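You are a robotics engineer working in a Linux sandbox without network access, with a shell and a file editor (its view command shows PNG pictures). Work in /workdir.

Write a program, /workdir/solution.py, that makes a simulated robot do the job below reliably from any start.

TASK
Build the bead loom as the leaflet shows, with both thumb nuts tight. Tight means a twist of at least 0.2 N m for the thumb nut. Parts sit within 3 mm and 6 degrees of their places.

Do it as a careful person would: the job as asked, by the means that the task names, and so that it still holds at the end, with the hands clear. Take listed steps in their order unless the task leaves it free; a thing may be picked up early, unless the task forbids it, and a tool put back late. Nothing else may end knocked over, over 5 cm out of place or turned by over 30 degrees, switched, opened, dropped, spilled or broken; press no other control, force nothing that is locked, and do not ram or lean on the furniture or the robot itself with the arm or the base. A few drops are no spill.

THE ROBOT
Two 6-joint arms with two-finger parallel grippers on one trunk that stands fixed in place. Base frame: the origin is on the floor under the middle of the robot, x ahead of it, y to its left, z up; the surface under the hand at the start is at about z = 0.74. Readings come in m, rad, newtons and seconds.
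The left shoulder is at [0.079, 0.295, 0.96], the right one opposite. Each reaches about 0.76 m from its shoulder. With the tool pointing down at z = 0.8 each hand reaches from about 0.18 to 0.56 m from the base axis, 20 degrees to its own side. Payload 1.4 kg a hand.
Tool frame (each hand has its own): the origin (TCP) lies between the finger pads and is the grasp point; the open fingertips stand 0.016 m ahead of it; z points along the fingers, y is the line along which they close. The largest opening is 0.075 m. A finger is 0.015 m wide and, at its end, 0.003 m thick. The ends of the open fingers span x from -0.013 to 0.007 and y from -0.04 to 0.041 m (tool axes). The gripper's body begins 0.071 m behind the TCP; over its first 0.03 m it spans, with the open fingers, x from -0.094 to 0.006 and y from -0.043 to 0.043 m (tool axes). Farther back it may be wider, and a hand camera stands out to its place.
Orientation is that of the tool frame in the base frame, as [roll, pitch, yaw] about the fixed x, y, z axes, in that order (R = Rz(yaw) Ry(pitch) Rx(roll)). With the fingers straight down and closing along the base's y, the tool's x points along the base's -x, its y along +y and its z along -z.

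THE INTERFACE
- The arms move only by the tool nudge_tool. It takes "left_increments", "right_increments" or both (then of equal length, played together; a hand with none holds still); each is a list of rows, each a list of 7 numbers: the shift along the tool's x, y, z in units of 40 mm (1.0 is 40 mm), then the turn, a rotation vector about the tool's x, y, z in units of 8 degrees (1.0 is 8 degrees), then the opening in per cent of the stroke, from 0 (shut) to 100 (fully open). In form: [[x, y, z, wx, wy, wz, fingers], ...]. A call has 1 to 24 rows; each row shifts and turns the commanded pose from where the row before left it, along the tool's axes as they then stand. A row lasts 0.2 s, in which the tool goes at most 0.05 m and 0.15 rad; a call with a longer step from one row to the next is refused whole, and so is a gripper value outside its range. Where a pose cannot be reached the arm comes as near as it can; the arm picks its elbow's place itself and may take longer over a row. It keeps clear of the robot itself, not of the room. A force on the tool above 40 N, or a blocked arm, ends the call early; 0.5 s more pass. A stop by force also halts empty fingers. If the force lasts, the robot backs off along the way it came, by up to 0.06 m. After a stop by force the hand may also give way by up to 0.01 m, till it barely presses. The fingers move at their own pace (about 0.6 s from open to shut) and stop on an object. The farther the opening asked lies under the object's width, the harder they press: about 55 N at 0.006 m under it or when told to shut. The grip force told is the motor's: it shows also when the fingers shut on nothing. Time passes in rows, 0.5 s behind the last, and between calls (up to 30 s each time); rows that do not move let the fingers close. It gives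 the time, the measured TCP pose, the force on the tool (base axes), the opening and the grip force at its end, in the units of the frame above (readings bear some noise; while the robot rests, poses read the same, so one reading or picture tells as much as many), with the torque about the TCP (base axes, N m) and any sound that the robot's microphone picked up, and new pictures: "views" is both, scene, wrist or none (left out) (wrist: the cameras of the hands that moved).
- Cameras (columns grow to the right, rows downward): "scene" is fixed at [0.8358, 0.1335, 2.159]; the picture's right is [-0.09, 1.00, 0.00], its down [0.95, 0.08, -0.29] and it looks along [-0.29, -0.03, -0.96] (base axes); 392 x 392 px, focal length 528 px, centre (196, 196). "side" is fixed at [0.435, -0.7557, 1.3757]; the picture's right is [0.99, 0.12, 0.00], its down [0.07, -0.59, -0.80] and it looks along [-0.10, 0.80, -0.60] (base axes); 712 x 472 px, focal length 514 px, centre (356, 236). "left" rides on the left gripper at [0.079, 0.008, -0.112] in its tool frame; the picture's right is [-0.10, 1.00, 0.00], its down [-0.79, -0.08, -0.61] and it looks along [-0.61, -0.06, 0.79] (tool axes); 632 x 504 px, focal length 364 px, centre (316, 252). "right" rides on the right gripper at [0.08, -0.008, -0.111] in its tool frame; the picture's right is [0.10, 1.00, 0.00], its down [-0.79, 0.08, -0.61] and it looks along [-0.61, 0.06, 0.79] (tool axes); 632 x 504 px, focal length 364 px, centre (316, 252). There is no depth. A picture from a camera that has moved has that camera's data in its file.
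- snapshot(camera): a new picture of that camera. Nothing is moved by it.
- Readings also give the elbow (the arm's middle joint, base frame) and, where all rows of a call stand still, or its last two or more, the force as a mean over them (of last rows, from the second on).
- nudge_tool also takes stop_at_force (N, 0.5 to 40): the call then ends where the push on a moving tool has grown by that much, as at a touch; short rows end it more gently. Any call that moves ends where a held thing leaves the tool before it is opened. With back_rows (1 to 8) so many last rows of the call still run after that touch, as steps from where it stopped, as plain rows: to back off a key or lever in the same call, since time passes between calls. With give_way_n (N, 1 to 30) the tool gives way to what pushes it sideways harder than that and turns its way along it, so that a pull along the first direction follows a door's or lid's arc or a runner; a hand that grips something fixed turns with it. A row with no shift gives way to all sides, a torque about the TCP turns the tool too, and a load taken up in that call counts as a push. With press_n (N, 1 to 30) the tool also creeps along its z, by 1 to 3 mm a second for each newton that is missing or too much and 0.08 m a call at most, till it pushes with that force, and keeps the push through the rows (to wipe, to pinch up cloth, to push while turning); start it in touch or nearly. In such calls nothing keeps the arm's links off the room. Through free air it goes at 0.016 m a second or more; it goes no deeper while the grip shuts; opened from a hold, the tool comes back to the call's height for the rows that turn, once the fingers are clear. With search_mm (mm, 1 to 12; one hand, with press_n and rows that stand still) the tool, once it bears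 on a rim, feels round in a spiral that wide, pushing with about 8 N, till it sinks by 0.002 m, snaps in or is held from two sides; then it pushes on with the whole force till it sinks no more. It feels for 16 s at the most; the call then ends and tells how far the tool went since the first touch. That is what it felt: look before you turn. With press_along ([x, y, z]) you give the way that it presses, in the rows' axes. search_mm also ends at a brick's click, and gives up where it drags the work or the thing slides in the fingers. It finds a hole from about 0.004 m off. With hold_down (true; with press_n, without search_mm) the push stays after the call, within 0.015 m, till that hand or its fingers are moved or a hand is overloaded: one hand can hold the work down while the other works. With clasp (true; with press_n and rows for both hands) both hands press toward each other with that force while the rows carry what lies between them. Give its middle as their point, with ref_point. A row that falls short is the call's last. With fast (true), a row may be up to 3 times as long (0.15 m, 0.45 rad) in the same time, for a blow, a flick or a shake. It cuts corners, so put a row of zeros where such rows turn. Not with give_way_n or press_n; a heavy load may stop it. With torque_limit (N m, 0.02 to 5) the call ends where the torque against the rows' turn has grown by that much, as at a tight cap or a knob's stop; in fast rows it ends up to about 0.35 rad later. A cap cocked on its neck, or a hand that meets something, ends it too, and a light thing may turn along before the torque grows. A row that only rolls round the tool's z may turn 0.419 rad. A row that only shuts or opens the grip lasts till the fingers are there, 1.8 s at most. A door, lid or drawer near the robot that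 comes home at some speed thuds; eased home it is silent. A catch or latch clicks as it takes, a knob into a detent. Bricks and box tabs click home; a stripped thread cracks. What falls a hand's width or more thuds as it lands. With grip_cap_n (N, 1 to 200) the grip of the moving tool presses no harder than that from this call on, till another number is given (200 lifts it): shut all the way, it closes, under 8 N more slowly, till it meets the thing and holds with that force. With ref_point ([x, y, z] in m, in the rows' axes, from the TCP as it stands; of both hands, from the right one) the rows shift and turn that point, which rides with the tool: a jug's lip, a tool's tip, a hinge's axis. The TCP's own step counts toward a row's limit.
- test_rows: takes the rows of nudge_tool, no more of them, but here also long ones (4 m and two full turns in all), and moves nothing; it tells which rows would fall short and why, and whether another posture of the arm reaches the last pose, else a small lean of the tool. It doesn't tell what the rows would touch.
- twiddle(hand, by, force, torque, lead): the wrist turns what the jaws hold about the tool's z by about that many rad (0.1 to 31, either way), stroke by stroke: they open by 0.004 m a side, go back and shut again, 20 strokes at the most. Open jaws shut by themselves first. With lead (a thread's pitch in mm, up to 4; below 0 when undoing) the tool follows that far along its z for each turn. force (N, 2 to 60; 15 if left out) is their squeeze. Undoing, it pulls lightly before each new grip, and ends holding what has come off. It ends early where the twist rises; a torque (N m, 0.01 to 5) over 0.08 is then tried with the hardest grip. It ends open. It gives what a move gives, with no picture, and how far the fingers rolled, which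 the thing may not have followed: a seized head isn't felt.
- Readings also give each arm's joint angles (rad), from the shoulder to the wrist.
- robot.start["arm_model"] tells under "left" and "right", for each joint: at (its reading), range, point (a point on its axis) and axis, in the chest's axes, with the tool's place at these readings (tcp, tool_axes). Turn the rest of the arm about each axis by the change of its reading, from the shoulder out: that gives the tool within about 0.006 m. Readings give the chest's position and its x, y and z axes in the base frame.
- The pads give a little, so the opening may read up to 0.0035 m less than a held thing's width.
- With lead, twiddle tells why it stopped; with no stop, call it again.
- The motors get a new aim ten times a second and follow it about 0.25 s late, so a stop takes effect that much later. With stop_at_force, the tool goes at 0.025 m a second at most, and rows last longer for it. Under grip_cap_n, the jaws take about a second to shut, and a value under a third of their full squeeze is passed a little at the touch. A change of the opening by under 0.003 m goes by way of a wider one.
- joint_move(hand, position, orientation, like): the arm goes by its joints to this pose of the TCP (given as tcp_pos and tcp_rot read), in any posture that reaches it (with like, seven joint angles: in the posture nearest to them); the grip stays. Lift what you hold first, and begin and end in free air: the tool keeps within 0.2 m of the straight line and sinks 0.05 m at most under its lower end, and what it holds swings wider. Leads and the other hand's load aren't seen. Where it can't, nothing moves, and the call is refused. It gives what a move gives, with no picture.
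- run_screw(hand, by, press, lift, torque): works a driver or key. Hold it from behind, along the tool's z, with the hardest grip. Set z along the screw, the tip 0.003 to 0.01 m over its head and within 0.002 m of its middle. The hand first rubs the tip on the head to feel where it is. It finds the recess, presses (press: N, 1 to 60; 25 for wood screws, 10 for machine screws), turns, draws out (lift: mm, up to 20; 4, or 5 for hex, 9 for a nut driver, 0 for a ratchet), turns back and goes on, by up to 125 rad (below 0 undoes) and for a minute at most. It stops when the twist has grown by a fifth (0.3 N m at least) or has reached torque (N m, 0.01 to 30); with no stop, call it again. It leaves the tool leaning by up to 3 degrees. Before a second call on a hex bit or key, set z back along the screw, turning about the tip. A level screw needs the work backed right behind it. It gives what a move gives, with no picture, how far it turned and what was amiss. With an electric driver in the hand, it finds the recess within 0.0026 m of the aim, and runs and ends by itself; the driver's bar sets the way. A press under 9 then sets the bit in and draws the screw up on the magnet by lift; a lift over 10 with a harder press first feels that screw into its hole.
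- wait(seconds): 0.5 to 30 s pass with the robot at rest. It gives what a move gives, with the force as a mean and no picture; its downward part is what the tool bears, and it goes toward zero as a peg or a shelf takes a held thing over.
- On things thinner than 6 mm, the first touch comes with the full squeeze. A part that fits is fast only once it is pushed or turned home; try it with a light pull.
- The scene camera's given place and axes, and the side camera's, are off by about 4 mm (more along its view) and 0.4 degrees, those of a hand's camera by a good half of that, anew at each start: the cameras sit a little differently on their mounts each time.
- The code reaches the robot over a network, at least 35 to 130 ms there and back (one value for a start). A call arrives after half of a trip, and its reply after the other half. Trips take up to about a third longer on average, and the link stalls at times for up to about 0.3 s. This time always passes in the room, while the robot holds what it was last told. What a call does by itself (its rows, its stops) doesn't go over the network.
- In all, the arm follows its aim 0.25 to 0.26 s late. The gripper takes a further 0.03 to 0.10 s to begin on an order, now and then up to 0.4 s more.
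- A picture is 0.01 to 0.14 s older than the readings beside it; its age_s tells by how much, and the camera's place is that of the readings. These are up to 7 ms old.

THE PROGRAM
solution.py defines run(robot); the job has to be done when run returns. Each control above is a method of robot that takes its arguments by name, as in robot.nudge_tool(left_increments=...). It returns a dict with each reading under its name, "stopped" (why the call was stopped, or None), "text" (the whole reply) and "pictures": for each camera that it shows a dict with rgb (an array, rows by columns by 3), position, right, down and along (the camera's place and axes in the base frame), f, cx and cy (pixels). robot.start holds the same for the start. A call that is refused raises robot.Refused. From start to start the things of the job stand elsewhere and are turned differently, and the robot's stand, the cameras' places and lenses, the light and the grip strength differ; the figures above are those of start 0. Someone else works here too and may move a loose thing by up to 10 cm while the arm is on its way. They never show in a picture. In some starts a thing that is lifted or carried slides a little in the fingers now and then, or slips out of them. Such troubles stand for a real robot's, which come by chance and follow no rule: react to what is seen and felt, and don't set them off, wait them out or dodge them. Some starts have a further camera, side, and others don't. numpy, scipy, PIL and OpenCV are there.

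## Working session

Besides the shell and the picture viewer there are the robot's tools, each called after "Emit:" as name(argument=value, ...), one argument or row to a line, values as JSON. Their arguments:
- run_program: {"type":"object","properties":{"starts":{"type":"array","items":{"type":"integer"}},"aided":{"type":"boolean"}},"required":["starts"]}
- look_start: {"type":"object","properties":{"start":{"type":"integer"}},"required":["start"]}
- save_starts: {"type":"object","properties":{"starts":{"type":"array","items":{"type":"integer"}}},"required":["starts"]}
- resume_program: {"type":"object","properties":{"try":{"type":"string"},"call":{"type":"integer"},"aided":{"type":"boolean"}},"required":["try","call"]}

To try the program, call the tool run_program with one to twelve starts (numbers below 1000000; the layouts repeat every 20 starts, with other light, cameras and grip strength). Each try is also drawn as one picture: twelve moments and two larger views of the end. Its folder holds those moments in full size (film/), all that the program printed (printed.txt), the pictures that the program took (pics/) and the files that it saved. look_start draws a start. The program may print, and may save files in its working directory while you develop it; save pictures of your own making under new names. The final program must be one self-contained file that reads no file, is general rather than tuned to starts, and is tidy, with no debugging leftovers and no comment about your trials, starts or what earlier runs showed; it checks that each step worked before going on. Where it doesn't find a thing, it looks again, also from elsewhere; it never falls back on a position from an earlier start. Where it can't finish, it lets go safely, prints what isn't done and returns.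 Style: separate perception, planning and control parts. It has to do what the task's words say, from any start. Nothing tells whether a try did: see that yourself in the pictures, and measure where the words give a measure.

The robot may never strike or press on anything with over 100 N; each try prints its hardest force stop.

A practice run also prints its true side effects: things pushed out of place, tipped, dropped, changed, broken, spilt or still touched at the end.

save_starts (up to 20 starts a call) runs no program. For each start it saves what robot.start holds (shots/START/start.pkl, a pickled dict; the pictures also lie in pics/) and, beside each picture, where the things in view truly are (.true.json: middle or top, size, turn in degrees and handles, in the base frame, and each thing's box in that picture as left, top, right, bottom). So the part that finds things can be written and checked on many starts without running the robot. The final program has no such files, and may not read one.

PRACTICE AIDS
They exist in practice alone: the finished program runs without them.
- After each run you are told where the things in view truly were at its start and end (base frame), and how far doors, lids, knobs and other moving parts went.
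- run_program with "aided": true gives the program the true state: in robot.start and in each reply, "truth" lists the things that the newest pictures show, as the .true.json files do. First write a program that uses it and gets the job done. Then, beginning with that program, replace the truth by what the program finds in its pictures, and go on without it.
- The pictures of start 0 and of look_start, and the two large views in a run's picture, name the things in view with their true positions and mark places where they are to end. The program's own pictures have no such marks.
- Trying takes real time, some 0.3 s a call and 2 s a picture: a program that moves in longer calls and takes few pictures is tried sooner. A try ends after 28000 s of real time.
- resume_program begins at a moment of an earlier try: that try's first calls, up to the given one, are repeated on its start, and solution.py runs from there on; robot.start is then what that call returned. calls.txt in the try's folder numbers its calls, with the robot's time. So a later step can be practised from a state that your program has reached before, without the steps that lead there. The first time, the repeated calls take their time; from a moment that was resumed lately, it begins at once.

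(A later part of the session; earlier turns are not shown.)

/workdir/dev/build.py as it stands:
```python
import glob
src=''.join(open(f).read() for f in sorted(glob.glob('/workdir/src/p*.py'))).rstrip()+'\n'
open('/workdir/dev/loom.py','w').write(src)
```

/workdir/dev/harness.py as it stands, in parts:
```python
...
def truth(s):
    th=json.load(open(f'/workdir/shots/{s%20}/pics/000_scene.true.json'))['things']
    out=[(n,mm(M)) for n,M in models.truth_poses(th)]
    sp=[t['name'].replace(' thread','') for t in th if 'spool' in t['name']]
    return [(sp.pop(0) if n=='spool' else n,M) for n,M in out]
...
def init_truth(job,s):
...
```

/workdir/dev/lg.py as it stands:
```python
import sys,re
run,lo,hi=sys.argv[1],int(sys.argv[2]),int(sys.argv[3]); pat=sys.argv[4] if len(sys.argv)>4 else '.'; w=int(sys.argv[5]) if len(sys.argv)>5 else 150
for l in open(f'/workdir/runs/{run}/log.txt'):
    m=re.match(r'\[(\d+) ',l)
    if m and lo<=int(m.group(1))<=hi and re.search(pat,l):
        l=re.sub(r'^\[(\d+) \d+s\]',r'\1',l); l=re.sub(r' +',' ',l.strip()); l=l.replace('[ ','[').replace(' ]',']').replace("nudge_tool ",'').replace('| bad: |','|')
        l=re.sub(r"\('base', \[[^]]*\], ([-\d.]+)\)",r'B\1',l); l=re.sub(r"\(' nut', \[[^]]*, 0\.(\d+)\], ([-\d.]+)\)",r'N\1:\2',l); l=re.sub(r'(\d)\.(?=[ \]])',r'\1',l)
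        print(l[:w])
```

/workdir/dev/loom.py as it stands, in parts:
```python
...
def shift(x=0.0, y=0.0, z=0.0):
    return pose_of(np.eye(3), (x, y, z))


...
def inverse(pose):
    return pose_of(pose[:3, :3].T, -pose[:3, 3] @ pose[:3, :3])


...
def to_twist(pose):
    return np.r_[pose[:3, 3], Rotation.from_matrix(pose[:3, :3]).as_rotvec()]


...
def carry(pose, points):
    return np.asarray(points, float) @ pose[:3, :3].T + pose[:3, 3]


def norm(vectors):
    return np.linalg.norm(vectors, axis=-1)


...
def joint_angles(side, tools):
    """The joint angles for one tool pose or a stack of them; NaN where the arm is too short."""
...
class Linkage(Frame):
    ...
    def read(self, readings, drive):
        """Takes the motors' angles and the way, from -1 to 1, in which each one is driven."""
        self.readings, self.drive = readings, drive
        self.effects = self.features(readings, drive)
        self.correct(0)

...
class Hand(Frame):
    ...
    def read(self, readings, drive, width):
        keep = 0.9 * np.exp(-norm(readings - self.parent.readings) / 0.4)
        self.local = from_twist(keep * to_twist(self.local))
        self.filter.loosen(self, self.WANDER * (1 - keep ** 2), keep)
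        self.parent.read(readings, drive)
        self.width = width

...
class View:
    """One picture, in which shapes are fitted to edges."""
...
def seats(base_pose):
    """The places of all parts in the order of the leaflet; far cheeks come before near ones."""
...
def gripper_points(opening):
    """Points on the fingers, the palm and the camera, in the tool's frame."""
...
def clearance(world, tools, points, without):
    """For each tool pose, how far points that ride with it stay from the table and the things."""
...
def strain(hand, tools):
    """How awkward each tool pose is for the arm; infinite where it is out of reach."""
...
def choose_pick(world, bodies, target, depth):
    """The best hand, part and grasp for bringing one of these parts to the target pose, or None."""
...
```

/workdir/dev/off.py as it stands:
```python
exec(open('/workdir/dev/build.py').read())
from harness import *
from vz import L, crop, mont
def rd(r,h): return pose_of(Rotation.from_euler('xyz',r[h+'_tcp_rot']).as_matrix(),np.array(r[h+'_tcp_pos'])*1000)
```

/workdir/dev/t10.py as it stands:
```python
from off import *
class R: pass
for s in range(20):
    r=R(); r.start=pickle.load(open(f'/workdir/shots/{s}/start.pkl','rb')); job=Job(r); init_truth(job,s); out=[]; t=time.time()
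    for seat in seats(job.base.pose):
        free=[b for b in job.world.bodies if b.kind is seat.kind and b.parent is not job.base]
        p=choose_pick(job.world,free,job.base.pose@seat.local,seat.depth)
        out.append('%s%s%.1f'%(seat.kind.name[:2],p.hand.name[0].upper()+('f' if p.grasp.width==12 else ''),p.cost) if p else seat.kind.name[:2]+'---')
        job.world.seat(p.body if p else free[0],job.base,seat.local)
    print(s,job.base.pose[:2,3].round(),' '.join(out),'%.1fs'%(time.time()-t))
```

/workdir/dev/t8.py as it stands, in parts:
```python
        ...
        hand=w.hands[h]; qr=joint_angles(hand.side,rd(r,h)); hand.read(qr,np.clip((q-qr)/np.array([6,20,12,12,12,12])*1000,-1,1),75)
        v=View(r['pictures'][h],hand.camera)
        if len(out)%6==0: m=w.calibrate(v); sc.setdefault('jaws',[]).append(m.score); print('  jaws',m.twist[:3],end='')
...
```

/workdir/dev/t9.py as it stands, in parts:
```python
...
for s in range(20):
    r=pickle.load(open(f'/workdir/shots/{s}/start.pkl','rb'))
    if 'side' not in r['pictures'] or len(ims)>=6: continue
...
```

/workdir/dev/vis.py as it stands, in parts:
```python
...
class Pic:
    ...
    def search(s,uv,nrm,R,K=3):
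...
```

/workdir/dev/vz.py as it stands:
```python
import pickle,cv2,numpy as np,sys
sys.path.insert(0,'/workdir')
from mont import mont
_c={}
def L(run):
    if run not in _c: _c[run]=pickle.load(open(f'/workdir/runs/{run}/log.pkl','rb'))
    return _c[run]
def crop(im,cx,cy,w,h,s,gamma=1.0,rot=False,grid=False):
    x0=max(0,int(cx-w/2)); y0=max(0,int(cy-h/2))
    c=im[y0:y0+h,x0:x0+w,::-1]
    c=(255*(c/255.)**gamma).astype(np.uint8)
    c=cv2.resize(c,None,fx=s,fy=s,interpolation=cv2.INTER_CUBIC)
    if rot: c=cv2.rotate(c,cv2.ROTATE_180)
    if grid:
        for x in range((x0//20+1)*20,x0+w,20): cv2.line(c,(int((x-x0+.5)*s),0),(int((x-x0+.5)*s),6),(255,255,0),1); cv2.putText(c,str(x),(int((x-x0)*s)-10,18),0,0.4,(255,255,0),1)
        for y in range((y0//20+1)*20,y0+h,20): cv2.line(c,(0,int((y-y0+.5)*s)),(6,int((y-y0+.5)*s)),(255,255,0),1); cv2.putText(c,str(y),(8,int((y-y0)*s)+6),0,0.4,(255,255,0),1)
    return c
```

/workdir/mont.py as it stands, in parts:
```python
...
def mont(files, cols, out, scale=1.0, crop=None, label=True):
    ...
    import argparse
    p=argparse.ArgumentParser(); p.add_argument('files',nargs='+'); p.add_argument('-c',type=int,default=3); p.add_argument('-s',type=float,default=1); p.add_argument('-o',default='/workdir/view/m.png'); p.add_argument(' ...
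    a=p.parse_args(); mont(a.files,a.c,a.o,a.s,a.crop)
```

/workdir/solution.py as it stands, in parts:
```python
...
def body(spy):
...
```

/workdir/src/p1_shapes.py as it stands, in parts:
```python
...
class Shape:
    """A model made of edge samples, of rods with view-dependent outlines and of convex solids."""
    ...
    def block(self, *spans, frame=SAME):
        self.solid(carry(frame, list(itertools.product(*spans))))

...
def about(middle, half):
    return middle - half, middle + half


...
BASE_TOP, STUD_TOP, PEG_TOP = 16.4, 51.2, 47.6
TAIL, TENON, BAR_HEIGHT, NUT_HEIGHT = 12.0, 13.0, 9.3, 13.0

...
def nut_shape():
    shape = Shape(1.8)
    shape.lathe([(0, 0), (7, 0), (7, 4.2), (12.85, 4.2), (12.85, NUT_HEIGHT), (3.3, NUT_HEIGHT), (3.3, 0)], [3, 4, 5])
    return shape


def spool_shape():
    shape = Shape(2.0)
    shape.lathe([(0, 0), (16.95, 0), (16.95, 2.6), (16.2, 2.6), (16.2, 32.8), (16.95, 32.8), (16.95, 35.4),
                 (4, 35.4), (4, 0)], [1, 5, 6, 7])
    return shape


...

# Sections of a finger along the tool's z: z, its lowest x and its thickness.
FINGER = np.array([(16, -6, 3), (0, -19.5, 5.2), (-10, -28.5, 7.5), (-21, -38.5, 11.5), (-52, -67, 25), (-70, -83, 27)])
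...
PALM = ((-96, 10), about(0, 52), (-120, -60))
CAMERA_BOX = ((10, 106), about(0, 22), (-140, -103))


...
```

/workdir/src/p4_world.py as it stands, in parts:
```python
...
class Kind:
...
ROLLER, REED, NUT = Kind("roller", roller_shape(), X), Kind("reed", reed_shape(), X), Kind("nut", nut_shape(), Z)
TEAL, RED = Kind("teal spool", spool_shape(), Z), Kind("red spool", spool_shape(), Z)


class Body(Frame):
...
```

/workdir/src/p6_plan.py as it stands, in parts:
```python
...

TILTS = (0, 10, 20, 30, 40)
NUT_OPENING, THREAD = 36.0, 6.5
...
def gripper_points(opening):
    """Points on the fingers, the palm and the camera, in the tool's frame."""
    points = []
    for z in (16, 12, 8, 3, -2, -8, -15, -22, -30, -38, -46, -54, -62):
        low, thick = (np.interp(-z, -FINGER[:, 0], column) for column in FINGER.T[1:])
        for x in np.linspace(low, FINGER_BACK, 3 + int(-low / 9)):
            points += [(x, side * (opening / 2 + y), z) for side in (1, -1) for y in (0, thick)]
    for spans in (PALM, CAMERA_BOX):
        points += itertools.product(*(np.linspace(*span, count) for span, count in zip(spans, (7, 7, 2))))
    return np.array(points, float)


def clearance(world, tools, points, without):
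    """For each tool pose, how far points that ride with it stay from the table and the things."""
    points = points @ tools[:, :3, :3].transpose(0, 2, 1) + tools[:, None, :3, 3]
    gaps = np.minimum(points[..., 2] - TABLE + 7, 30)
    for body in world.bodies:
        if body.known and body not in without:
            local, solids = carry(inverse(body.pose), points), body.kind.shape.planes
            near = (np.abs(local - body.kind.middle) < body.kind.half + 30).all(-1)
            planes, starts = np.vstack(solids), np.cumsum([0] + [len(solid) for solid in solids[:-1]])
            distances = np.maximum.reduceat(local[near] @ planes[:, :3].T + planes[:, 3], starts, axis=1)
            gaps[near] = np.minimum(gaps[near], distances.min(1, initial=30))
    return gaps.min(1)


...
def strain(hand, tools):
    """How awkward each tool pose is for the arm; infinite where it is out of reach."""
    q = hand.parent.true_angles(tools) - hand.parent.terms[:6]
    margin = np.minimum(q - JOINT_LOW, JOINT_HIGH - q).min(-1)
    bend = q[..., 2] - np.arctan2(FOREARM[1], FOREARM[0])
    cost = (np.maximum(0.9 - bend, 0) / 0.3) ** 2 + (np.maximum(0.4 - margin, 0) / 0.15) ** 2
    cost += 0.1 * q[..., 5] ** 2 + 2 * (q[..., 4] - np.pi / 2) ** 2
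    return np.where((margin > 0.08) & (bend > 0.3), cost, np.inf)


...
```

```bash
cd /workdir; cat > dev/t15.py <<'E'
from off import *
pr=pickle.load(open('/workdir/runs/016_start12/probe.pkl','rb'))
rows=[]
for x,y,hd,t,text in pr:
    m=re.search(r'row 2: the arm would meet the robot.s body; short by ([\d.]+)',text)
    free='every row' in text
    if not(m or free): print(x,y,hd,t,text[:110]); continue
    z=750+(1000*float(m.group(1)) if m else 0); T=shift(x,y,z)@aim(hd,t)
    p=carry(T,gripper_points(75)); rows.append((x,y,hd,t,z,bool(m),p))
# fit box: front X, top Z, half Y : blocked poses should touch it, free not
best=[]
for X0 in range(130,260,5):
  for Z0 in range(800,960,5):
    for Y0 in range(380,560,20):
        e=0
        for x,y,hd,t,z,b,p in rows:
            if y==300 and z>840: continue
            d=np.max(np.c_[p[:,0]-X0,np.abs(p[:,1])-Y0,p[:,2]-Z0],1).min()
            e+=min(abs(d),20)**2 if b else min(max(-d,0),20)**2
        best.append((e,X0,Z0,Y0))
best.sort(); print(best[:5]); _,X0,Z0,Y0=best[0]
for x,y,hd,t,z,b,p in rows:
    d=np.max(np.c_[p[:,0]-X0,np.abs(p[:,1])-Y0,p[:,2]-Z0],1); i=d.argmin()
    if b or d[i]<5: print(x,y,hd,t,round(z),b,round(d[i]),p[i])
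for s in (2,3,5,8,11,13,19):
    print(s,' '.join('%s(%d,%d,%d)'%(n[:5],*M[:2,3],np.degrees(np.arctan2(M[1,0],M[0,0]))) for n,M in truth(s) if n not in('cheek','roller','reed')))
E
cd dev; python t15.py
```

```text
200 0 60 10 left hand would fall short: row 1, 2 (row 1: joint 4 at its end (1 is at the shoulder); short by 0.048 m and 0
230 0 60 10 left hand would fall short: row 1, 2 (row 1: joint 4 at its end (1 is at the shoulder); short by 0.046 m and 0
260 0 0 0 left hand would fall short: row 1 (row 1: joint 4 at its end (1 is at the shoulder); short by 0.034 m and 0.0 
260 0 60 10 left hand would fall short: row 1 (row 1: joint 4 at its end (1 is at the shoulder); short by 0.055 m and 0.22
290 0 0 0 left hand would fall short: row 1 (row 1: joint 4 at its end (1 is at the shoulder); short by 0.097 m and 0.0 
290 0 60 10 left hand would fall short: row 1 (row 1: joint 4 at its end (1 is at the shoulder); short by 0.062 m and 0.26
200 150 60 10 left hand would fall short: row 1, 2 (row 1: joint 4 at its end (1 is at the shoulder); short by 0.012 m and 0
200 450 -70 10 left hand would fall short: row 1, 2 (row 1: joint 4 at its end (1 is at the shoulder); short by 0.037 m and 0
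230 450 -70 10 left hand would fall short: row 1 (row 1: joint 4 at its end (1 is at the shoulder); short by 0.014 m and 0.07
200 560 -70 10 left hand would fall short: row 1, 2 (row 1: joint 4 at its end (1 is at the shoulder); short by 0.057 m and 0
230 560 -70 10 left hand would fall short: row 1, 2 (row 1: joint 4 at its end (1 is at the shoulder); short by 0.049 m and 0
260 560 -70 10 left hand would fall short: row 1, 2 (row 1: joint 4 at its end (1 is at the shoulder); short by 0.048 m and 0
290 560 0 0 left hand would fall short: row 1 (row 1: joint 4 at its end (1 is at the shoulder); short by 0.024 m and 0.0 
290 560 -70 10 left hand would fall short: row 1 (row 1: joint 4 at its end (1 is at the shoulder); short by 0.047 m and 0.19
[(np.float64(337.2521955278006), 165, 855, 400), (np.float64(337.2521955278006), 165, 855, 420), (np.float64(364.27458675523377), 150, 855, 420), (np.float64(366.05820940958813), 160, 855, 400), (np.float64(366.05820940958813), 160, 855, 420)]
200 0 0 0 754 True 2 [158. -22. 857.]
200 0 0 25 803 True -3 [ 60.4 -22.  851.6]
200 0 -70 10 876 True 4 [163.4  -9.  859. ]
230 0 0 0 754 True 2 [156. -22. 857.]
230 0 0 25 803 True -3 [ 90.4 -22.  851.6]
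230 0 -70 10 750 False -1 [164.2  -5.2 809.8]
260 0 0 25 803 True -3 [120.4 -22.  851.6]
290 0 0 25 802 True -4 [150.4 -22.  850.6]
200 150 0 0 756 True 4 [158. 128. 859.]
200 150 0 25 804 True -2 [ 60.4 128.  852.6]
200 150 -70 10 876 True 4 [163.4 141.  859. ]
230 150 0 0 756 True 4 [156. 128. 859.]
230 150 0 25 804 True -2 [ 90.4 128.  852.6]
230 150 -70 10 750 False -1 [164.2 144.8 809.8]
230 150 60 10 766 True -6 [156.2  51.4 849. ]
260 150 0 0 750 False -2 [154. 128. 853.]
260 150 0 25 803 True -3 [120.4 128.  851.6]
290 150 0 25 801 True -5 [150.4 128.  849.6]
200 300 0 0 919 True 48 [206.  337.5 903. ]
200 300 0 25 975 True 103 [200.4 337.5 957.5]
200 300 -70 10 876 True 4 [163.4 291.  859. ]
200 300 60 10 877 True 5 [165.5 315.2 860. ]
230 300 0 0 853 True 58 [223.  337.5 837. ]
230 300 0 25 962 True 90 [230.4 337.5 944.5]
230 300 -70 10 750 False -1 [164.2 294.8 809.8]
230 300 60 10 766 True -6 [156.2 201.4 849. ]
260 300 0 0 750 False -2 [154. 278. 853.]
260 300 0 25 931 True 85 [250.3 337.5 935.3]
290 300 0 25 801 True -5 [150.4 278.  849.6]
200 450 0 25 794 True 1 [165.6 398.  844.2]
200 450 60 10 769 True -3 [157.9 333.1 852. ]
230 450 60 10 766 True -6 [156.2 351.4 849. ]
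2 base(560,-43,5) bar(370,298,98) teal (363,-225,0) bar(542,-292,91) red s(639,169,0) nut(426,339,0) nut(469,-158,0) stand(481,184,-28) stand(475,-231,0) rest(525,320,-23) rest(652,-237,12)
3 base(515,41,-90) bar(473,463,-119) teal (519,-406,0) bar(385,-366,-74) red s(714,409,0) nut(319,356,0) nut(653,-77,0) stand(436,311,-10) stand(422,-211,31) rest(619,292,-3) rest(577,-258,26)
5 base(525,19,95) bar(654,426,172) teal (632,-392,0) bar(304,-422,-103) red s(296,444,0) nut(313,207,0) nut(405,-87,0) stand(391,332,-23) stand(332,-171,6) rest(618,288,-17) rest(467,-269,32)
8 base(522,33,-89) bar(342,223,-78) teal (542,-390,0) bar(389,-342,-175) red s(539,416,0) nut(415,207,0) nut(395,124,0) stand(426,329,-10) stand(419,-232,25) rest(589,301,-31) rest(599,-250,-13)
11 base(487,65,-92) bar(457,523,-62) teal (507,-338,0) bar(373,-374,94) red s(336,180,0) nut(349,61,0) nut(672,-9,0) stand(431,344,4) stand(451,-185,-14) rest(650,276,11) rest(648,-111,13)
13 base(511,115,-91) bar(647,571,-60) teal (480,-295,0) bar(373,108,-40) red s(471,589,0) nut(632,288,0) nut(454,-222,0) stand(404,403,-4) stand(435,-127,-1) rest(596,386,18) rest(680,-99,-26)
19 base(546,-33,115) bar(600,412,133) teal (360,-147,0) bar(447,-449,-171) red s(494,401,0) nut(372,-48,0) nut(461,-396,0) stand(405,218,-9) stand(421,-295,1) rest(564,253,-5) rest(645,-296,19)
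```

```bash
cd /workdir; cat mont.py; cat dev/vz.py; cat dev/t8.py; cat > dev/t16.py <<'E'
from off import *
ims=[]
for s in range(20):
    st=pickle.load(open(f'/workdir/shots/{s}/start.pkl','rb')); im=st['pictures']['scene']['rgb'][100:,:,::-1].copy(); cv2.putText(im,str(s),(4,14),0,0.5,(255,0,255),1); ims.append(cv2.resize(im,None,fx=.8,fy=.8,interpolation=cv2.INTER_AREA))
mont(ims,5,'/workdir/view/m.png')
E
cd dev; python t16.py
```

```text
import sys, cv2, numpy as np
def mont(files, cols, out, scale=1.0, crop=None, label=True):
    ims=[]
    for f in files:
        im=cv2.imread(f) if isinstance(f,str) else f
        if im is None: continue
        if crop: im=im[crop[1]:crop[3],crop[0]:crop[2]]
        im=cv2.resize(im,None,fx=scale,fy=scale,interpolation=cv2.INTER_CUBIC if scale>1 else cv2.INTER_AREA)
        if label and isinstance(f,str): cv2.putText(im,f[-28:],(3,12),0,0.4,(0,255,255),1)
        ims.append(im)
    h=max(i.shape[0] for i in ims); w=max(i.shape[1] for i in ims)
    rows=(len(ims)+cols-1)//cols
    M=np.zeros((rows*h,cols*w,3),np.uint8)
    for k,i in enumerate(ims):
        M[k//cols*h:k//cols*h+i.shape[0],k%cols*w:k%cols*w+i.shape[1]]=i
    cv2.imwrite(out,M)
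if __name__=='__main__':
    import argparse
    p=argparse.ArgumentParser(); p.add_argument('files',nargs='+'); p.add_argument('-c',type=int,default=3); p.add_argument('-s',type=float,default=1); p.add_argument('-o',default='/workdir/view/m.png'); p.add_argument('--crop',type=int,nargs=4)
    a=p.parse_args(); mont(a.files,a.c,a.o,a.s,a.crop)
import pickle,cv2,numpy as np,sys
sys.path.insert(0,'/workdir')
from mont import mont
_c={}
def L(run):
    if run not in _c: _c[run]=pickle.load(open(f'/workdir/runs/{run}/log.pkl','rb'))
    return _c[run]
def crop(im,cx,cy,w,h,s,gamma=1.0,rot=False,grid=False):
    x0=max(0,int(cx-w/2)); y0=max(0,int(cy-h/2))
    c=im[y0:y0+h,x0:x0+w,::-1]
    c=(255*(c/255.)**gamma).astype(np.uint8)
    c=cv2.resize(c,None,fx=s,fy=s,interpolation=cv2.INTER_CUBIC)
    if rot: c=cv2.rotate(c,cv2.ROTATE_180)
    if grid:
        for x in range((x0//20+1)*20,x0+w,20): cv2.line(c,(int((x-x0+.5)*s),0),(int((x-x0+.5)*s),6),(255,255,0),1); cv2.putText(c,str(x),(int((x-x0)*s)-10,18),0,0.4,(255,255,0),1)
        for y in range((y0//20+1)*20,y0+h,20): cv2.line(c,(0,int((y-y0+.5)*s)),(6,int((y-y0+.5)*s)),(255,255,0),1); cv2.putText(c,str(y),(8,int((y-y0)*s)+6),0,0.4,(255,255,0),1)
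    return c
from off import *
STARTS=[0,1,2,3,9,10,13,15,18,19]
if __name__=='__main__':
  keep={}; ims=[]
  for s in STARTS:
    w=World(); tr=truth(s); t0=time.time(); out=[]
    for n,M in tr:
        b=w.add(KINDS[n]); b.put_on_table(M); b.true=M
        if n in('cheek','roller','reed'): b.put(None,M,spread(3,3,.5,.5,.5,3),spread(3,3,0,0,0,3))
    w.bodies.sort(key=lambda b:-b.kind.radius)
    sc={}
    for h,tag,q,r in pickle.load(open(f'/workdir/runs/010_start{s}/log.pkl','rb')):
        if h=='scene': continue
        hand=w.hands[h]; qr=joint_angles(hand.side,rd(r,h)); hand.read(qr,np.clip((q-qr)/np.array([6,20,12,12,12,12])*1000,-1,1),75)
        v=View(r['pictures'][h],hand.camera)
        if len(out)%6==0: m=w.calibrate(v); sc.setdefault('jaws',[]).append(m.score); print('  jaws',m.twist[:3],end='')
        before=v.camera.pose
        for b in w.bodies:
            m=w.track(v,b)
            if m: sc.setdefault(b.kind.name,[]).append(m.score)
        e=to_twist(inverse(before)@v.camera.pose); out.append(norm(e[3:])/DEG)
        keep[s,len(out)]=(h,v.camera.pose,[(b.kind.name,b.pose) for b in w.bodies],hand.pose)
        if s in (3,15) and len(out) in (1,5,12): ims.append(overlay(w,v,0.8,True))
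    A=w.bodies[0].pose@inverse(w.bodies[0].true)
    err=[norm((b.pose-A@b.true)[:2,3]) for b in w.bodies]
    print('\n',s,'t%.1f'%(time.time()-t0),'innov',np.array(out),'err',np.array(err)); print('   ',{k:'%.2f/%.2f'%(np.min(x),np.median(x)) for k,x in sc.items()})
  pickle.dump(keep,open('survey.pkl','wb')); mont(ims,3,'../view/m.png')
```

View /workdir/view/m.png

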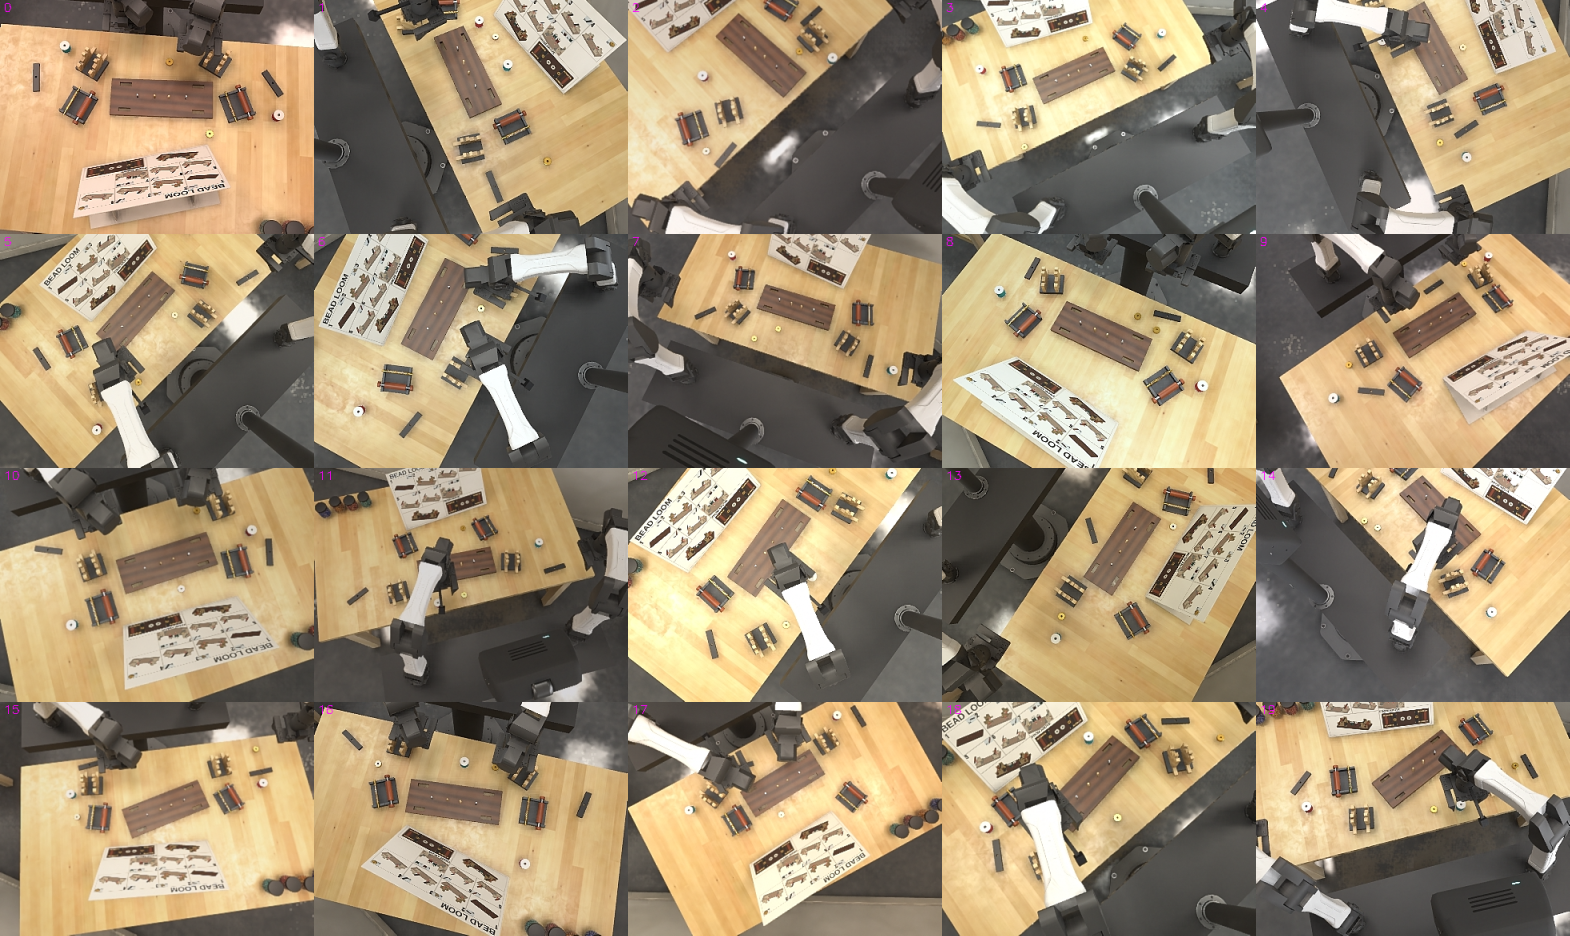

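```bash
cd /workdir; cat > dev/t16.py <<'E'
from off import *
ims=[]
for s,idx in ((13,(1,2,3,4,5,6)),(19,(7,10,11)),(3,(4,5,10))):
    lg=pickle.load(open(f'/workdir/runs/010_start{s}/log.pkl','rb'))
    for i in idx:
        h,tag,q,r=lg[i]; im=r['pictures'][h]['rgb'][:,:,::-1].copy(); cv2.putText(im,f'{s}:{i}',(4,20),0,0.7,(255,0,255),2); ims.append(cv2.resize(im,None,fx=.62,fy=.62,interpolation=cv2.INTER_AREA))
mont(ims,4,'/workdir/view/m.png')
E
cd dev; python t16.py
```

```text
(no output)
```

View /workdir/view/m.png

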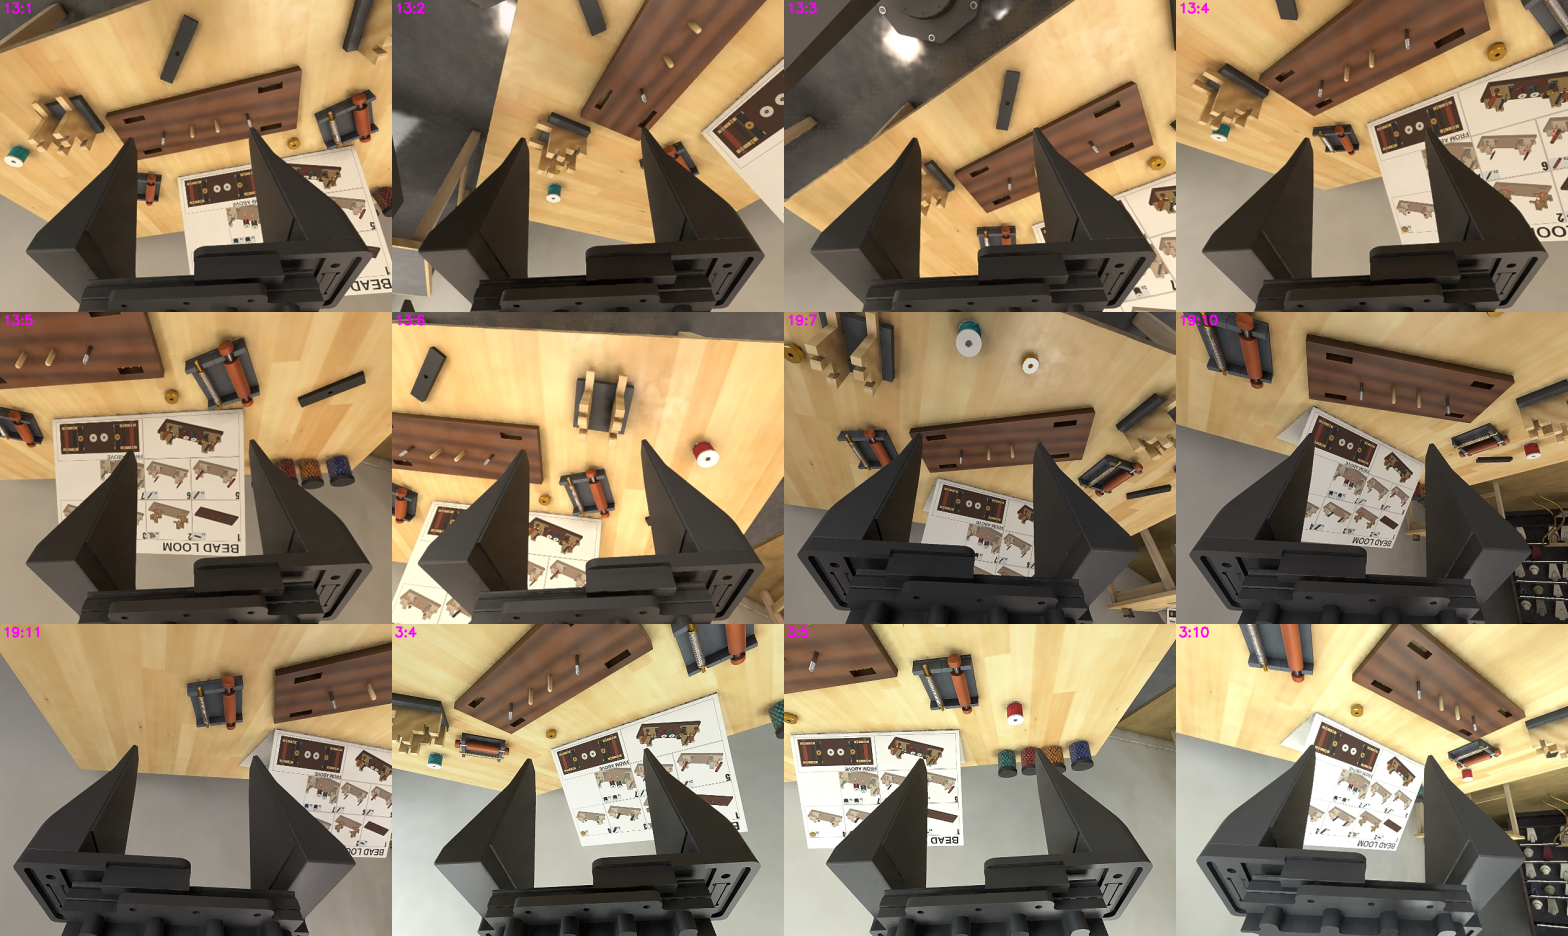

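```bash
cd /workdir; python - <<'E'
import re
p='src/p1_shapes.py'; s=open(p).read()
s=s.replace('''CAMERA_BOX = ((10, 106), about(0, 22), (-140, -103))
''','''CAMERA_OUTLINE = [(97, -98), (111, -116), (77, -142), (45, -140), (15, -140), (15, -112), (45, -112), (72, -108)]
CAMERA_PLACE = np.array([79.5, 0, -111.4])
''')
s=s.replace('''# Sections of a finger''','''def trunk_shape():
    """The slab that carries the arms and their shoulders, with room to spare."""
    shape = Shape()
    shape.block((-200, 178), about(0, 425), (TABLE, 868))
    for side in (1, -1):
        shape.block((0, 152), about(300 * side, 90), (868, 1050))
    return shape


# Sections of a finger''')
s=s.replace("TAIL, TENON, BAR_HEIGHT, NUT_HEIGHT = 12.0, 13.0, 9.3, 13.0","TAIL, TENON, BAR_HEIGHT, NUT_HEIGHT = 12.0, 13.0, 9.3, 13.4")
s=s.replace("(12.85, 4.2), (12.85, NUT_HEIGHT)","(12.9, 4.2), (12.9, NUT_HEIGHT)")
open(p,'w').write(s)
p='src/p6_plan.py'; s=open(p).read()
s=s.replace('''    for spans in (PALM, CAMERA_BOX):
        points += itertools.product(*(np.linspace(*span, count) for span, count in zip(spans, (7, 7, 2))))
''','''    points += itertools.product(*(np.linspace(*span, count) for span, count in zip(PALM, (7, 7, 2))))
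    points += [(x, y, z) for x, z in CAMERA_OUTLINE for y in np.linspace(-28, 28, 6)]
''')
s=s.replace('''    for body in world.bodies:
        if body.known and body not in without:
            local, solids = carry(inverse(body.pose), points), body.kind.shape.planes
            near = (np.abs(local - body.kind.middle) < body.kind.half + 30).all(-1)
            planes, starts = np.vstack(solids), np.cumsum([0] + [len(solid) for solid in solids[:-1]])
            distances = np.maximum.reduceat(local[near] @ planes[:, :3].T + planes[:, 3], starts, axis=1)
            gaps[near] = np.minimum(gaps[near], distances.min(1, initial=30))
''','''    things = [(body.kind, body.pose) for body in world.bodies if body.known and body not in without]
    for kind, pose in things + [(TRUNK, SAME)]:
        local, solids = carry(inverse(pose), points), kind.shape.planes
        near = (np.abs(local - kind.middle) < kind.half + 30).all(-1)
        planes, starts = np.vstack(solids), np.cumsum([0] + [len(solid) for solid in solids[:-1]])
        distances = np.maximum.reduceat(local[near] @ planes[:, :3].T + planes[:, 3], starts, axis=1)
        gaps[near] = np.minimum(gaps[near], distances.min(1, initial=30))
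''')
s=s.replace("TILTS = (0, 10, 20, 30, 40)","TILTS = (0, 10, 20, 30, 38, 45, 51)").replace("(bend > 0.3)","(bend > 0.22)")
open(p,'w').write(s)
p='src/p4_world.py'; s=open(p).read()
s=s.replace('''Kind("red spool", spool_shape(), Z)
''','''Kind("red spool", spool_shape(), Z)
TRUNK = Kind("trunk", trunk_shape())
''')
open(p,'w').write(s)
E
cd dev; python t10.py | awk '/---|[A-Zf][3-9]\.|[A-Zf][1-9][0-9]\./'; python - <<'E'
from off import *
tr=truth(3)
for n,M in tr:
    hk={'cheek':'stand','roller':'rest','reed':'rest'}.get(n)
    if hk:
        H=min((c for k,c in tr if k==hk),key=lambda c:norm(c[:3,3]-M[:3,3])); print(n,to_twist(inverse(H)@M)*[1,1,1,57.3,57.3,57.3])
E
```

```text
2 [560. -43.] chRf4.1 ch--- chR0.9 chL0.8 ba--- baR1.4 nuL2.9 nuR0.5 ro--- roR2.2 re--- reR1.9 teR1.2 reL1.2 3.6s
3 [515.  41.] chL1.2 chL0.5 chL4.7 chR3.6 baL0.4 baR0.8 nuL0.3 nuR2.5 roL0.7 roR0.2 reL0.5 reR0.4 teR1.0 reL3.8 3.4s
5 [525.  19.] chL0.7 chL0.9 ch--- chLf3.9 baL8.3 baR0.9 nuL0.2 nuR0.5 roL0.8 roR0.2 reL0.6 reR0.4 teR0.9 reL2.2 3.6s
8 [522.  33.] chL1.7 chL0.8 chL5.4 chR2.5 baL0.6 baR0.5 nuL0.2 nuR0.5 roL0.9 roR0.8 reL0.3 reR0.5 teR1.0 reL1.7 3.8s
11 [487.  65.] chL0.7 chL0.5 chR1.2 chR0.4 baL0.8 baR0.8 nuL0.2 nu--- roL1.2 roR4.1 reL2.9 reR1.6 teR0.8 reL0.2 3.9s
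12 [474.  84.] chL0.6 chL1.2 chL2.0 chL0.6 baL0.6 baR3.2 nuL0.4 nuR0.2 roL0.2 roR0.3 reL0.2 reR0.3 teR1.4 reL0.2 3.8s
13 [511. 115.] chL1.0 chL1.2 chL2.2 chR0.7 baL0.3 ba--- nuL0.6 nuR0.5 roL0.5 ro--- reL0.5 re--- teR1.6 reL0.3 3.7s
15 [472. 120.] chL0.5 chL0.8 chR2.0 chR0.6 baL0.8 baL7.4 nuL0.2 nuR0.5 roL0.2 roR0.5 reL0.2 reR0.7 teR1.1 reL0.2 3.3s
19 [546. -33.] chL1.7 chL0.6 chR2.7 chR0.8 baR1.6 ba--- nuL0.2 nuR0.5 roL0.4 roR1.0 reL0.4 reR1.1 teR0.5 reL3.0 3.6s
cheek [-0.2 24.3 16.   0.   0.   0. ]
cheek [  0.2 -24.3  16.    0.    0.    0. ]
roller [-0. 24. 20.  0.  0.  0.]
reed [  0.5 -24.   20.    0.    0.    0. ]
cheek [ 0.3 23.8 16.   0.   0.   0. ]
cheek [ -0.3 -23.8  16.    0.    0.    0. ]
roller [ 0. 24. 20.  0.  0.  0.]
reed [ -0.4 -24.8  20.    0.    0.    0. ]
```

```bash
cd /workdir/dev; cat > t17.py <<'E'
from off import *
class R: pass
def show(s,k):
    r=R(); r.start=pickle.load(open(f'/workdir/shots/{s}/start.pkl','rb')); job=Job(r); init_truth(job,s); w=job.world
    for seat in seats(job.base.pose)[:k]:
        free=[b for b in w.bodies if b.kind is seat.kind and b.parent is not job.base]
        p=choose_pick(w,free,job.base.pose@seat.local,seat.depth); w.seat(p.body if p else free[0],job.base,seat.local)
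    seat=seats(job.base.pose)[k]; T=job.base.pose@seat.local; print('layout',s,T[:3,3])
    for b in [b for b in w.bodies if b.kind is seat.kind and b.parent is not job.base][:1]:
        for g in GRASPS[b.kind]:
            h=w.hands['right']; A=b.pose@g.tool; B=T@g.tool
            print(g.width,round(g.cost,1),'pick gap',clearance(w,A[None],gripper_points(g.width+10),[b]),'q',joint_angles(-1,A)/DEG,strain(h,A[None]),'| place',clearance(w,B[None],gripper_points(g.width+6),[b]),joint_angles(-1,B)/DEG,strain(h,B[None]),strain(h,shift(z=33)@B[None]))
show(5,2)
E
python t17.py | head -16
```

```text
layout 5 [ 580.7 -101.7  756.4]
30 0.4 pick gap [30.] q [63.8  nan  nan  nan 90.  -3.2] [inf] | place [30.] [21.1  nan  nan  nan 90.  16.1] [inf] [inf]
30 0.0 pick gap [29.4] q [63.7  nan  nan  nan 89.4 -3.3] [inf] | place [30.] [21.9  nan  nan  nan 92.9 16.7] [inf] [inf]
30 0.0 pick gap [23.6] q [63.5  nan  nan  nan 88.8 -3.3] [inf] | place [30.] [22.9 70.4 29.1 61.4 96.  16.9] [4.5] [inf]
30 0.4 pick gap [20.2] q [63.4  nan  nan  nan 88.2 -3.1] [inf] | place [30.] [23.9 54.2 62.7 34.4 99.3 16.5] [0.1] [0.2]
30 0.8 pick gap [16.6] q [63.3  nan  nan  nan 87.7 -3. ] [inf] | place [30.] [ 24.8  47.7  78.1  17.9 102.   15.9] [0.1] [0.1]
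30 1.4 pick gap [12.9] q [63.1  nan  nan  nan 87.3 -2.7] [inf] | place [30.] [ 25.6  44.   88.7   4.1 104.4  14.9] [0.1] [0.1]
30 2.1 pick gap [9.3] q [63.   nan  nan  nan 86.9 -2.5] [inf] | place [30.] [ 26.3  42.2  96.5  -7.7 106.4  13.8] [0.2] [0.2]
30 0.4 pick gap [11.4] q [ 63.4   nan   nan   nan  90.  176.4] [inf] | place [29.8] [  23.8   69.5   31.5   79.    90.  -161.2] [inf] [inf]
30 0.0 pick gap [17.9] q [ 63.6   nan   nan   nan  90.6 176.6] [inf] | place [30.] [  22.7    nan    nan    nan   87.  -162.5] [inf] [inf]
30 0.0 pick gap [22.3] q [ 63.7   nan   nan   nan  91.1 176.9] [inf] | place [30.] [  21.8    nan    nan    nan   84.3 -164.2] [inf] [inf]
30 0.4 pick gap [26.9] q [ 63.8   nan   nan   nan  91.6 177.3] [inf] | place [30.] [  21.     nan    nan    nan   82.1 -166.1] [inf] [inf]
30 0.8 pick gap [30.] q [ 63.9   nan   nan   nan  91.9 177.6] [inf] | place [30.] [  20.4    nan    nan    nan   80.6 -167.8] [inf] [inf]
30 1.4 pick gap [30.] q [ 64.    nan   nan   nan  92.1 177.9] [inf] | place [30.] [  19.9    nan    nan    nan   79.5 -169.3] [inf] [inf]
30 2.1 pick gap [30.] q [ 64.1   nan   nan   nan  92.3 178.1] [inf] | place [30.] [  19.6    nan    nan    nan   78.7 -170.7] [inf] [inf]
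12 1.9 pick gap [16.4] q [60. nan nan nan 90. 83.] [inf] | place [30.] [ 17.6   nan   nan   nan  90.  102.6] [inf] [inf]
```

```bash
cd /workdir; cat runs/0*/log.txt | grep '!!' | sed -E 's/^\[[0-9]+ [0-9]+s\] //; s/[0-9]+\.?[0-9]*/N/g' | cut -c1-260 | sort | uniq -c | sort -rn | head -20; cd dev; python - <<'E'
from off import *
lg=L('015_start14'); print(lg['calls'][40][3].keys()); 
for n,name,k,r in lg['calls']:
    if 'reach' in r['text'] or 'meet' in r['text']: print(r['text'][:700]); break
print(lg['calls'][0][3]['text'][:500])
E
```

```text
      5 !! nudge_tool stopped in row N (left hand): the held thing left the tool; the commanded pose is now the measured one | left joints allow a turn about the tool's z of: [N, -N] stopped in row N (left hand): the held thing left the tool; the commanded pose is now
      5 !! nudge_tool stopped in row N (left hand): the force on the tool passed its limit at N N (the readings are from after the stop); the commanded pose is now the measured one | left joints allow a turn about the tool's z of: [N, -N] stops so far: N, the hardest 
      2 !! twiddle the arm has no room for the strokes | fingers rolled: N strokes: N stopped: the arm has no room for the strokes
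      2 !! nudge_tool stopped in row N (right hand): the held thing left the tool; the commanded pose is now the measured one | right joints allow a turn about the tool's z of: [N, -N] stopped in row N (right hand): the held thing left the tool; the commanded pose is 
      1 !! nudge_tool None | left hand out of reach, approached as far as the arm can: row N (row N: the arm would meet the robot's body; short by N m and N rad) left joints allow a turn about the tool's z of: [N, -N]
      1 !! nudge_tool None | left hand out of reach, approached as far as the arm can: row N (row N: joint N at its end (N is at the shoulder); short by N m and N rad) left joints allow a turn about the tool's z of: [N, -N]
dict_keys(['stopped', 'text', 'clock', 'left_tcp_pos', 'left_tcp_rot', 'left_wrist_force', 'left_mean force', 'left_wrist_torque', 'left_width', 'left_gripper_force', 'left_joint angles', 'left_elbow', 'right_tcp_pos', 'right_tcp_rot', 'right_wrist_force', 'right_mean force', 'right_wrist_torque', 'right_width', 'right_gripper_force', 'right_joint angles', 'right_elbow', "left joints allow a turn about the tool's z of", 'chest position', 'chest axes', 'truth'])
clock: 1.0
left_tcp_pos: [0.228, 0.5025, 0.9993]
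left_tcp_rot: [3.132, 0.019, -2.425]
left_wrist_force: [-2.6, -1.5, -2.0]
left_wrist_torque: [-0.02, -0.05, 0.0]
left_width: 0.0751
left_gripper_force: 0.1
left_joint angles: [-0.85, 0.113, 0.0, 1.625, 1.382, 1.58, -0.133]
left_elbow: [0.0937, 0.3383, 1.2232]
right_tcp_pos: [0.2827, -0.1773, 1.0074]
right_tcp_rot: [3.131, 0.0, -3.136]
right_wrist_force: [-0.6, 0.6, 1.0]
right_wrist_torque: [-0.01, -0.01, -0.01]
right_width: 0.0751
right_gripper_fo
```

```bash
cd /workdir; for f in runs/01[1-5]*/log.txt; do grep -n 'left the tool' $f | cut -c1-60 | sed "s|^|$f |"; done; python dev/lg.py 015_start14 0 900 'plan|in hand|!!|Trouble|checkp' 110 | head -50
```

```text
runs/014_start10/log.txt 68:[184 482s] !! nudge_tool stopped in row 13 (left hand): t
runs/015_start0/log.txt 5140:[2631 4484s] !! nudge_tool stopped in row 6 (left hand)
runs/015_start0/log.txt 5143:[2633 4490s] !! nudge_tool stopped in row 6 (left hand)
runs/015_start14/log.txt 169:[130 320s] !! nudge_tool stopped in row 1 (left hand): t
runs/015_start14/log.txt 361:[259 731s] !! nudge_tool stopped in row 4 (right hand): 
runs/015_start16/log.txt 258:[185 519s] !! nudge_tool stopped in row 7 (left hand): t
runs/015_start4/log.txt 605:[370 823s] !! nudge_tool stopped in row 6 (right hand): 
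8 plan cheek left 1.25 8 30
16 in hand [0.7 0.5 1.6 -0 -0 -0]
26 checkpoint 0
26 plan cheek left 0.40 8 30
34 in hand [0.2 -0.5 0 0 -0 -0]
42 checkpoint 1
42 plan cheek right 0.40 8 30
50 in hand [0.5 0.4 1 0 -0 0]
61 checkpoint 2
61 plan cheek right 0.33 8 30
68 in hand [-0.5 -0.5 -0.2 -0 0 0]
77 checkpoint 3
77 plan bar left 0.33 8 22
84 in hand [-1.1 -0 1.1 -0 -0 -0]
95 checkpoint 4
95 plan bar right 0.57 8 22
104 in hand [-0.7 0.1 2.2 0 0 0]
121 checkpoint 5
121 plan nut left 0.17 8 26
129 in hand [-3.6 3 -22.9 0.1 0.1 0]
130 !! stopped in row 1 (left hand): the held thing left the tool; the commanded pose is now the measured one 
200 checkpoint 6
200 plan nut right 0.17 8 26
212 in hand [-0.2 0.5 -2.3 0 -0 0]
259 !! stopped in row 4 (right hand): the held thing left the tool; the commanded pose is now the measured one
284 checkpoint 7
284 plan roller left 1.25 8 22
293 in hand [0.5 0.1 1.9 0 0 -0]
301 checkpoint 8
301 plan roller right 0.24 8 22
```

```bash
cd /workdir/dev; cat > t18.py <<'E'
from off import *
keep=pickle.load(open('survey.pkl','rb'))
def paints(view,eye):
    im=view.image+2; bright=im.sum(2); tint=im/bright[...,None]
    r,g,b=im.transpose(2,0,1)
    wood=(r>b*1.3)&(g>0.66*r)&(g<1.02*r)&(bright>0.6*np.percentile(bright,85))
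    col=np.median(im[wood],0)
    near=wood&(norm(tint-col/col.sum())<0.06)
    small=cv2.resize(np.dstack([im*near[...,None],near]).astype(np.float32),None,fx=1/8,fy=1/8,interpolation=cv2.INTER_AREA)
    sm=cv2.GaussianBlur(small,(0,0),5)+0.02*np.r_[col,1].astype(np.float32)
    tab=cv2.resize(sm[...,:3]/sm[...,3:],tuple(view.size))
    rel=im/tab
    return rel,wood
ims=[]
for s,idx in ((13,(1,6)),(19,(7,)),(3,(0,10)),(0,(0,3)),(10,(4,))):
    lg=pickle.load(open(f'/workdir/runs/010_start{s}/log.pkl','rb'))
    for i in idx:
        h,tag,q,r=lg[i]; v=View(r['pictures'][h],None); rel,wood=paints(v,None)
        R,G,B=rel.transpose(2,0,1)
        o=np.zeros(rel.shape,np.uint8)+128
        o[norm(rel-1)>0.25]=(0,200,200); o[G<0.6]=0; o[(B>1.2*R)&(G>0.8)]=255; o[(G>1.5*R)]=(200,200,0); o[(R>2*G)]=(0,0,255)
        ims+= [cv2.resize(x[:380],None,fx=.62,fy=.62,interpolation=cv2.INTER_AREA) for x in (np.clip(rel[...,::-1]*150,0,255).astype(np.uint8),o)]
mont(ims,4,'/workdir/view/m.png')
E
python t18.py
```

```text
(no output)
```

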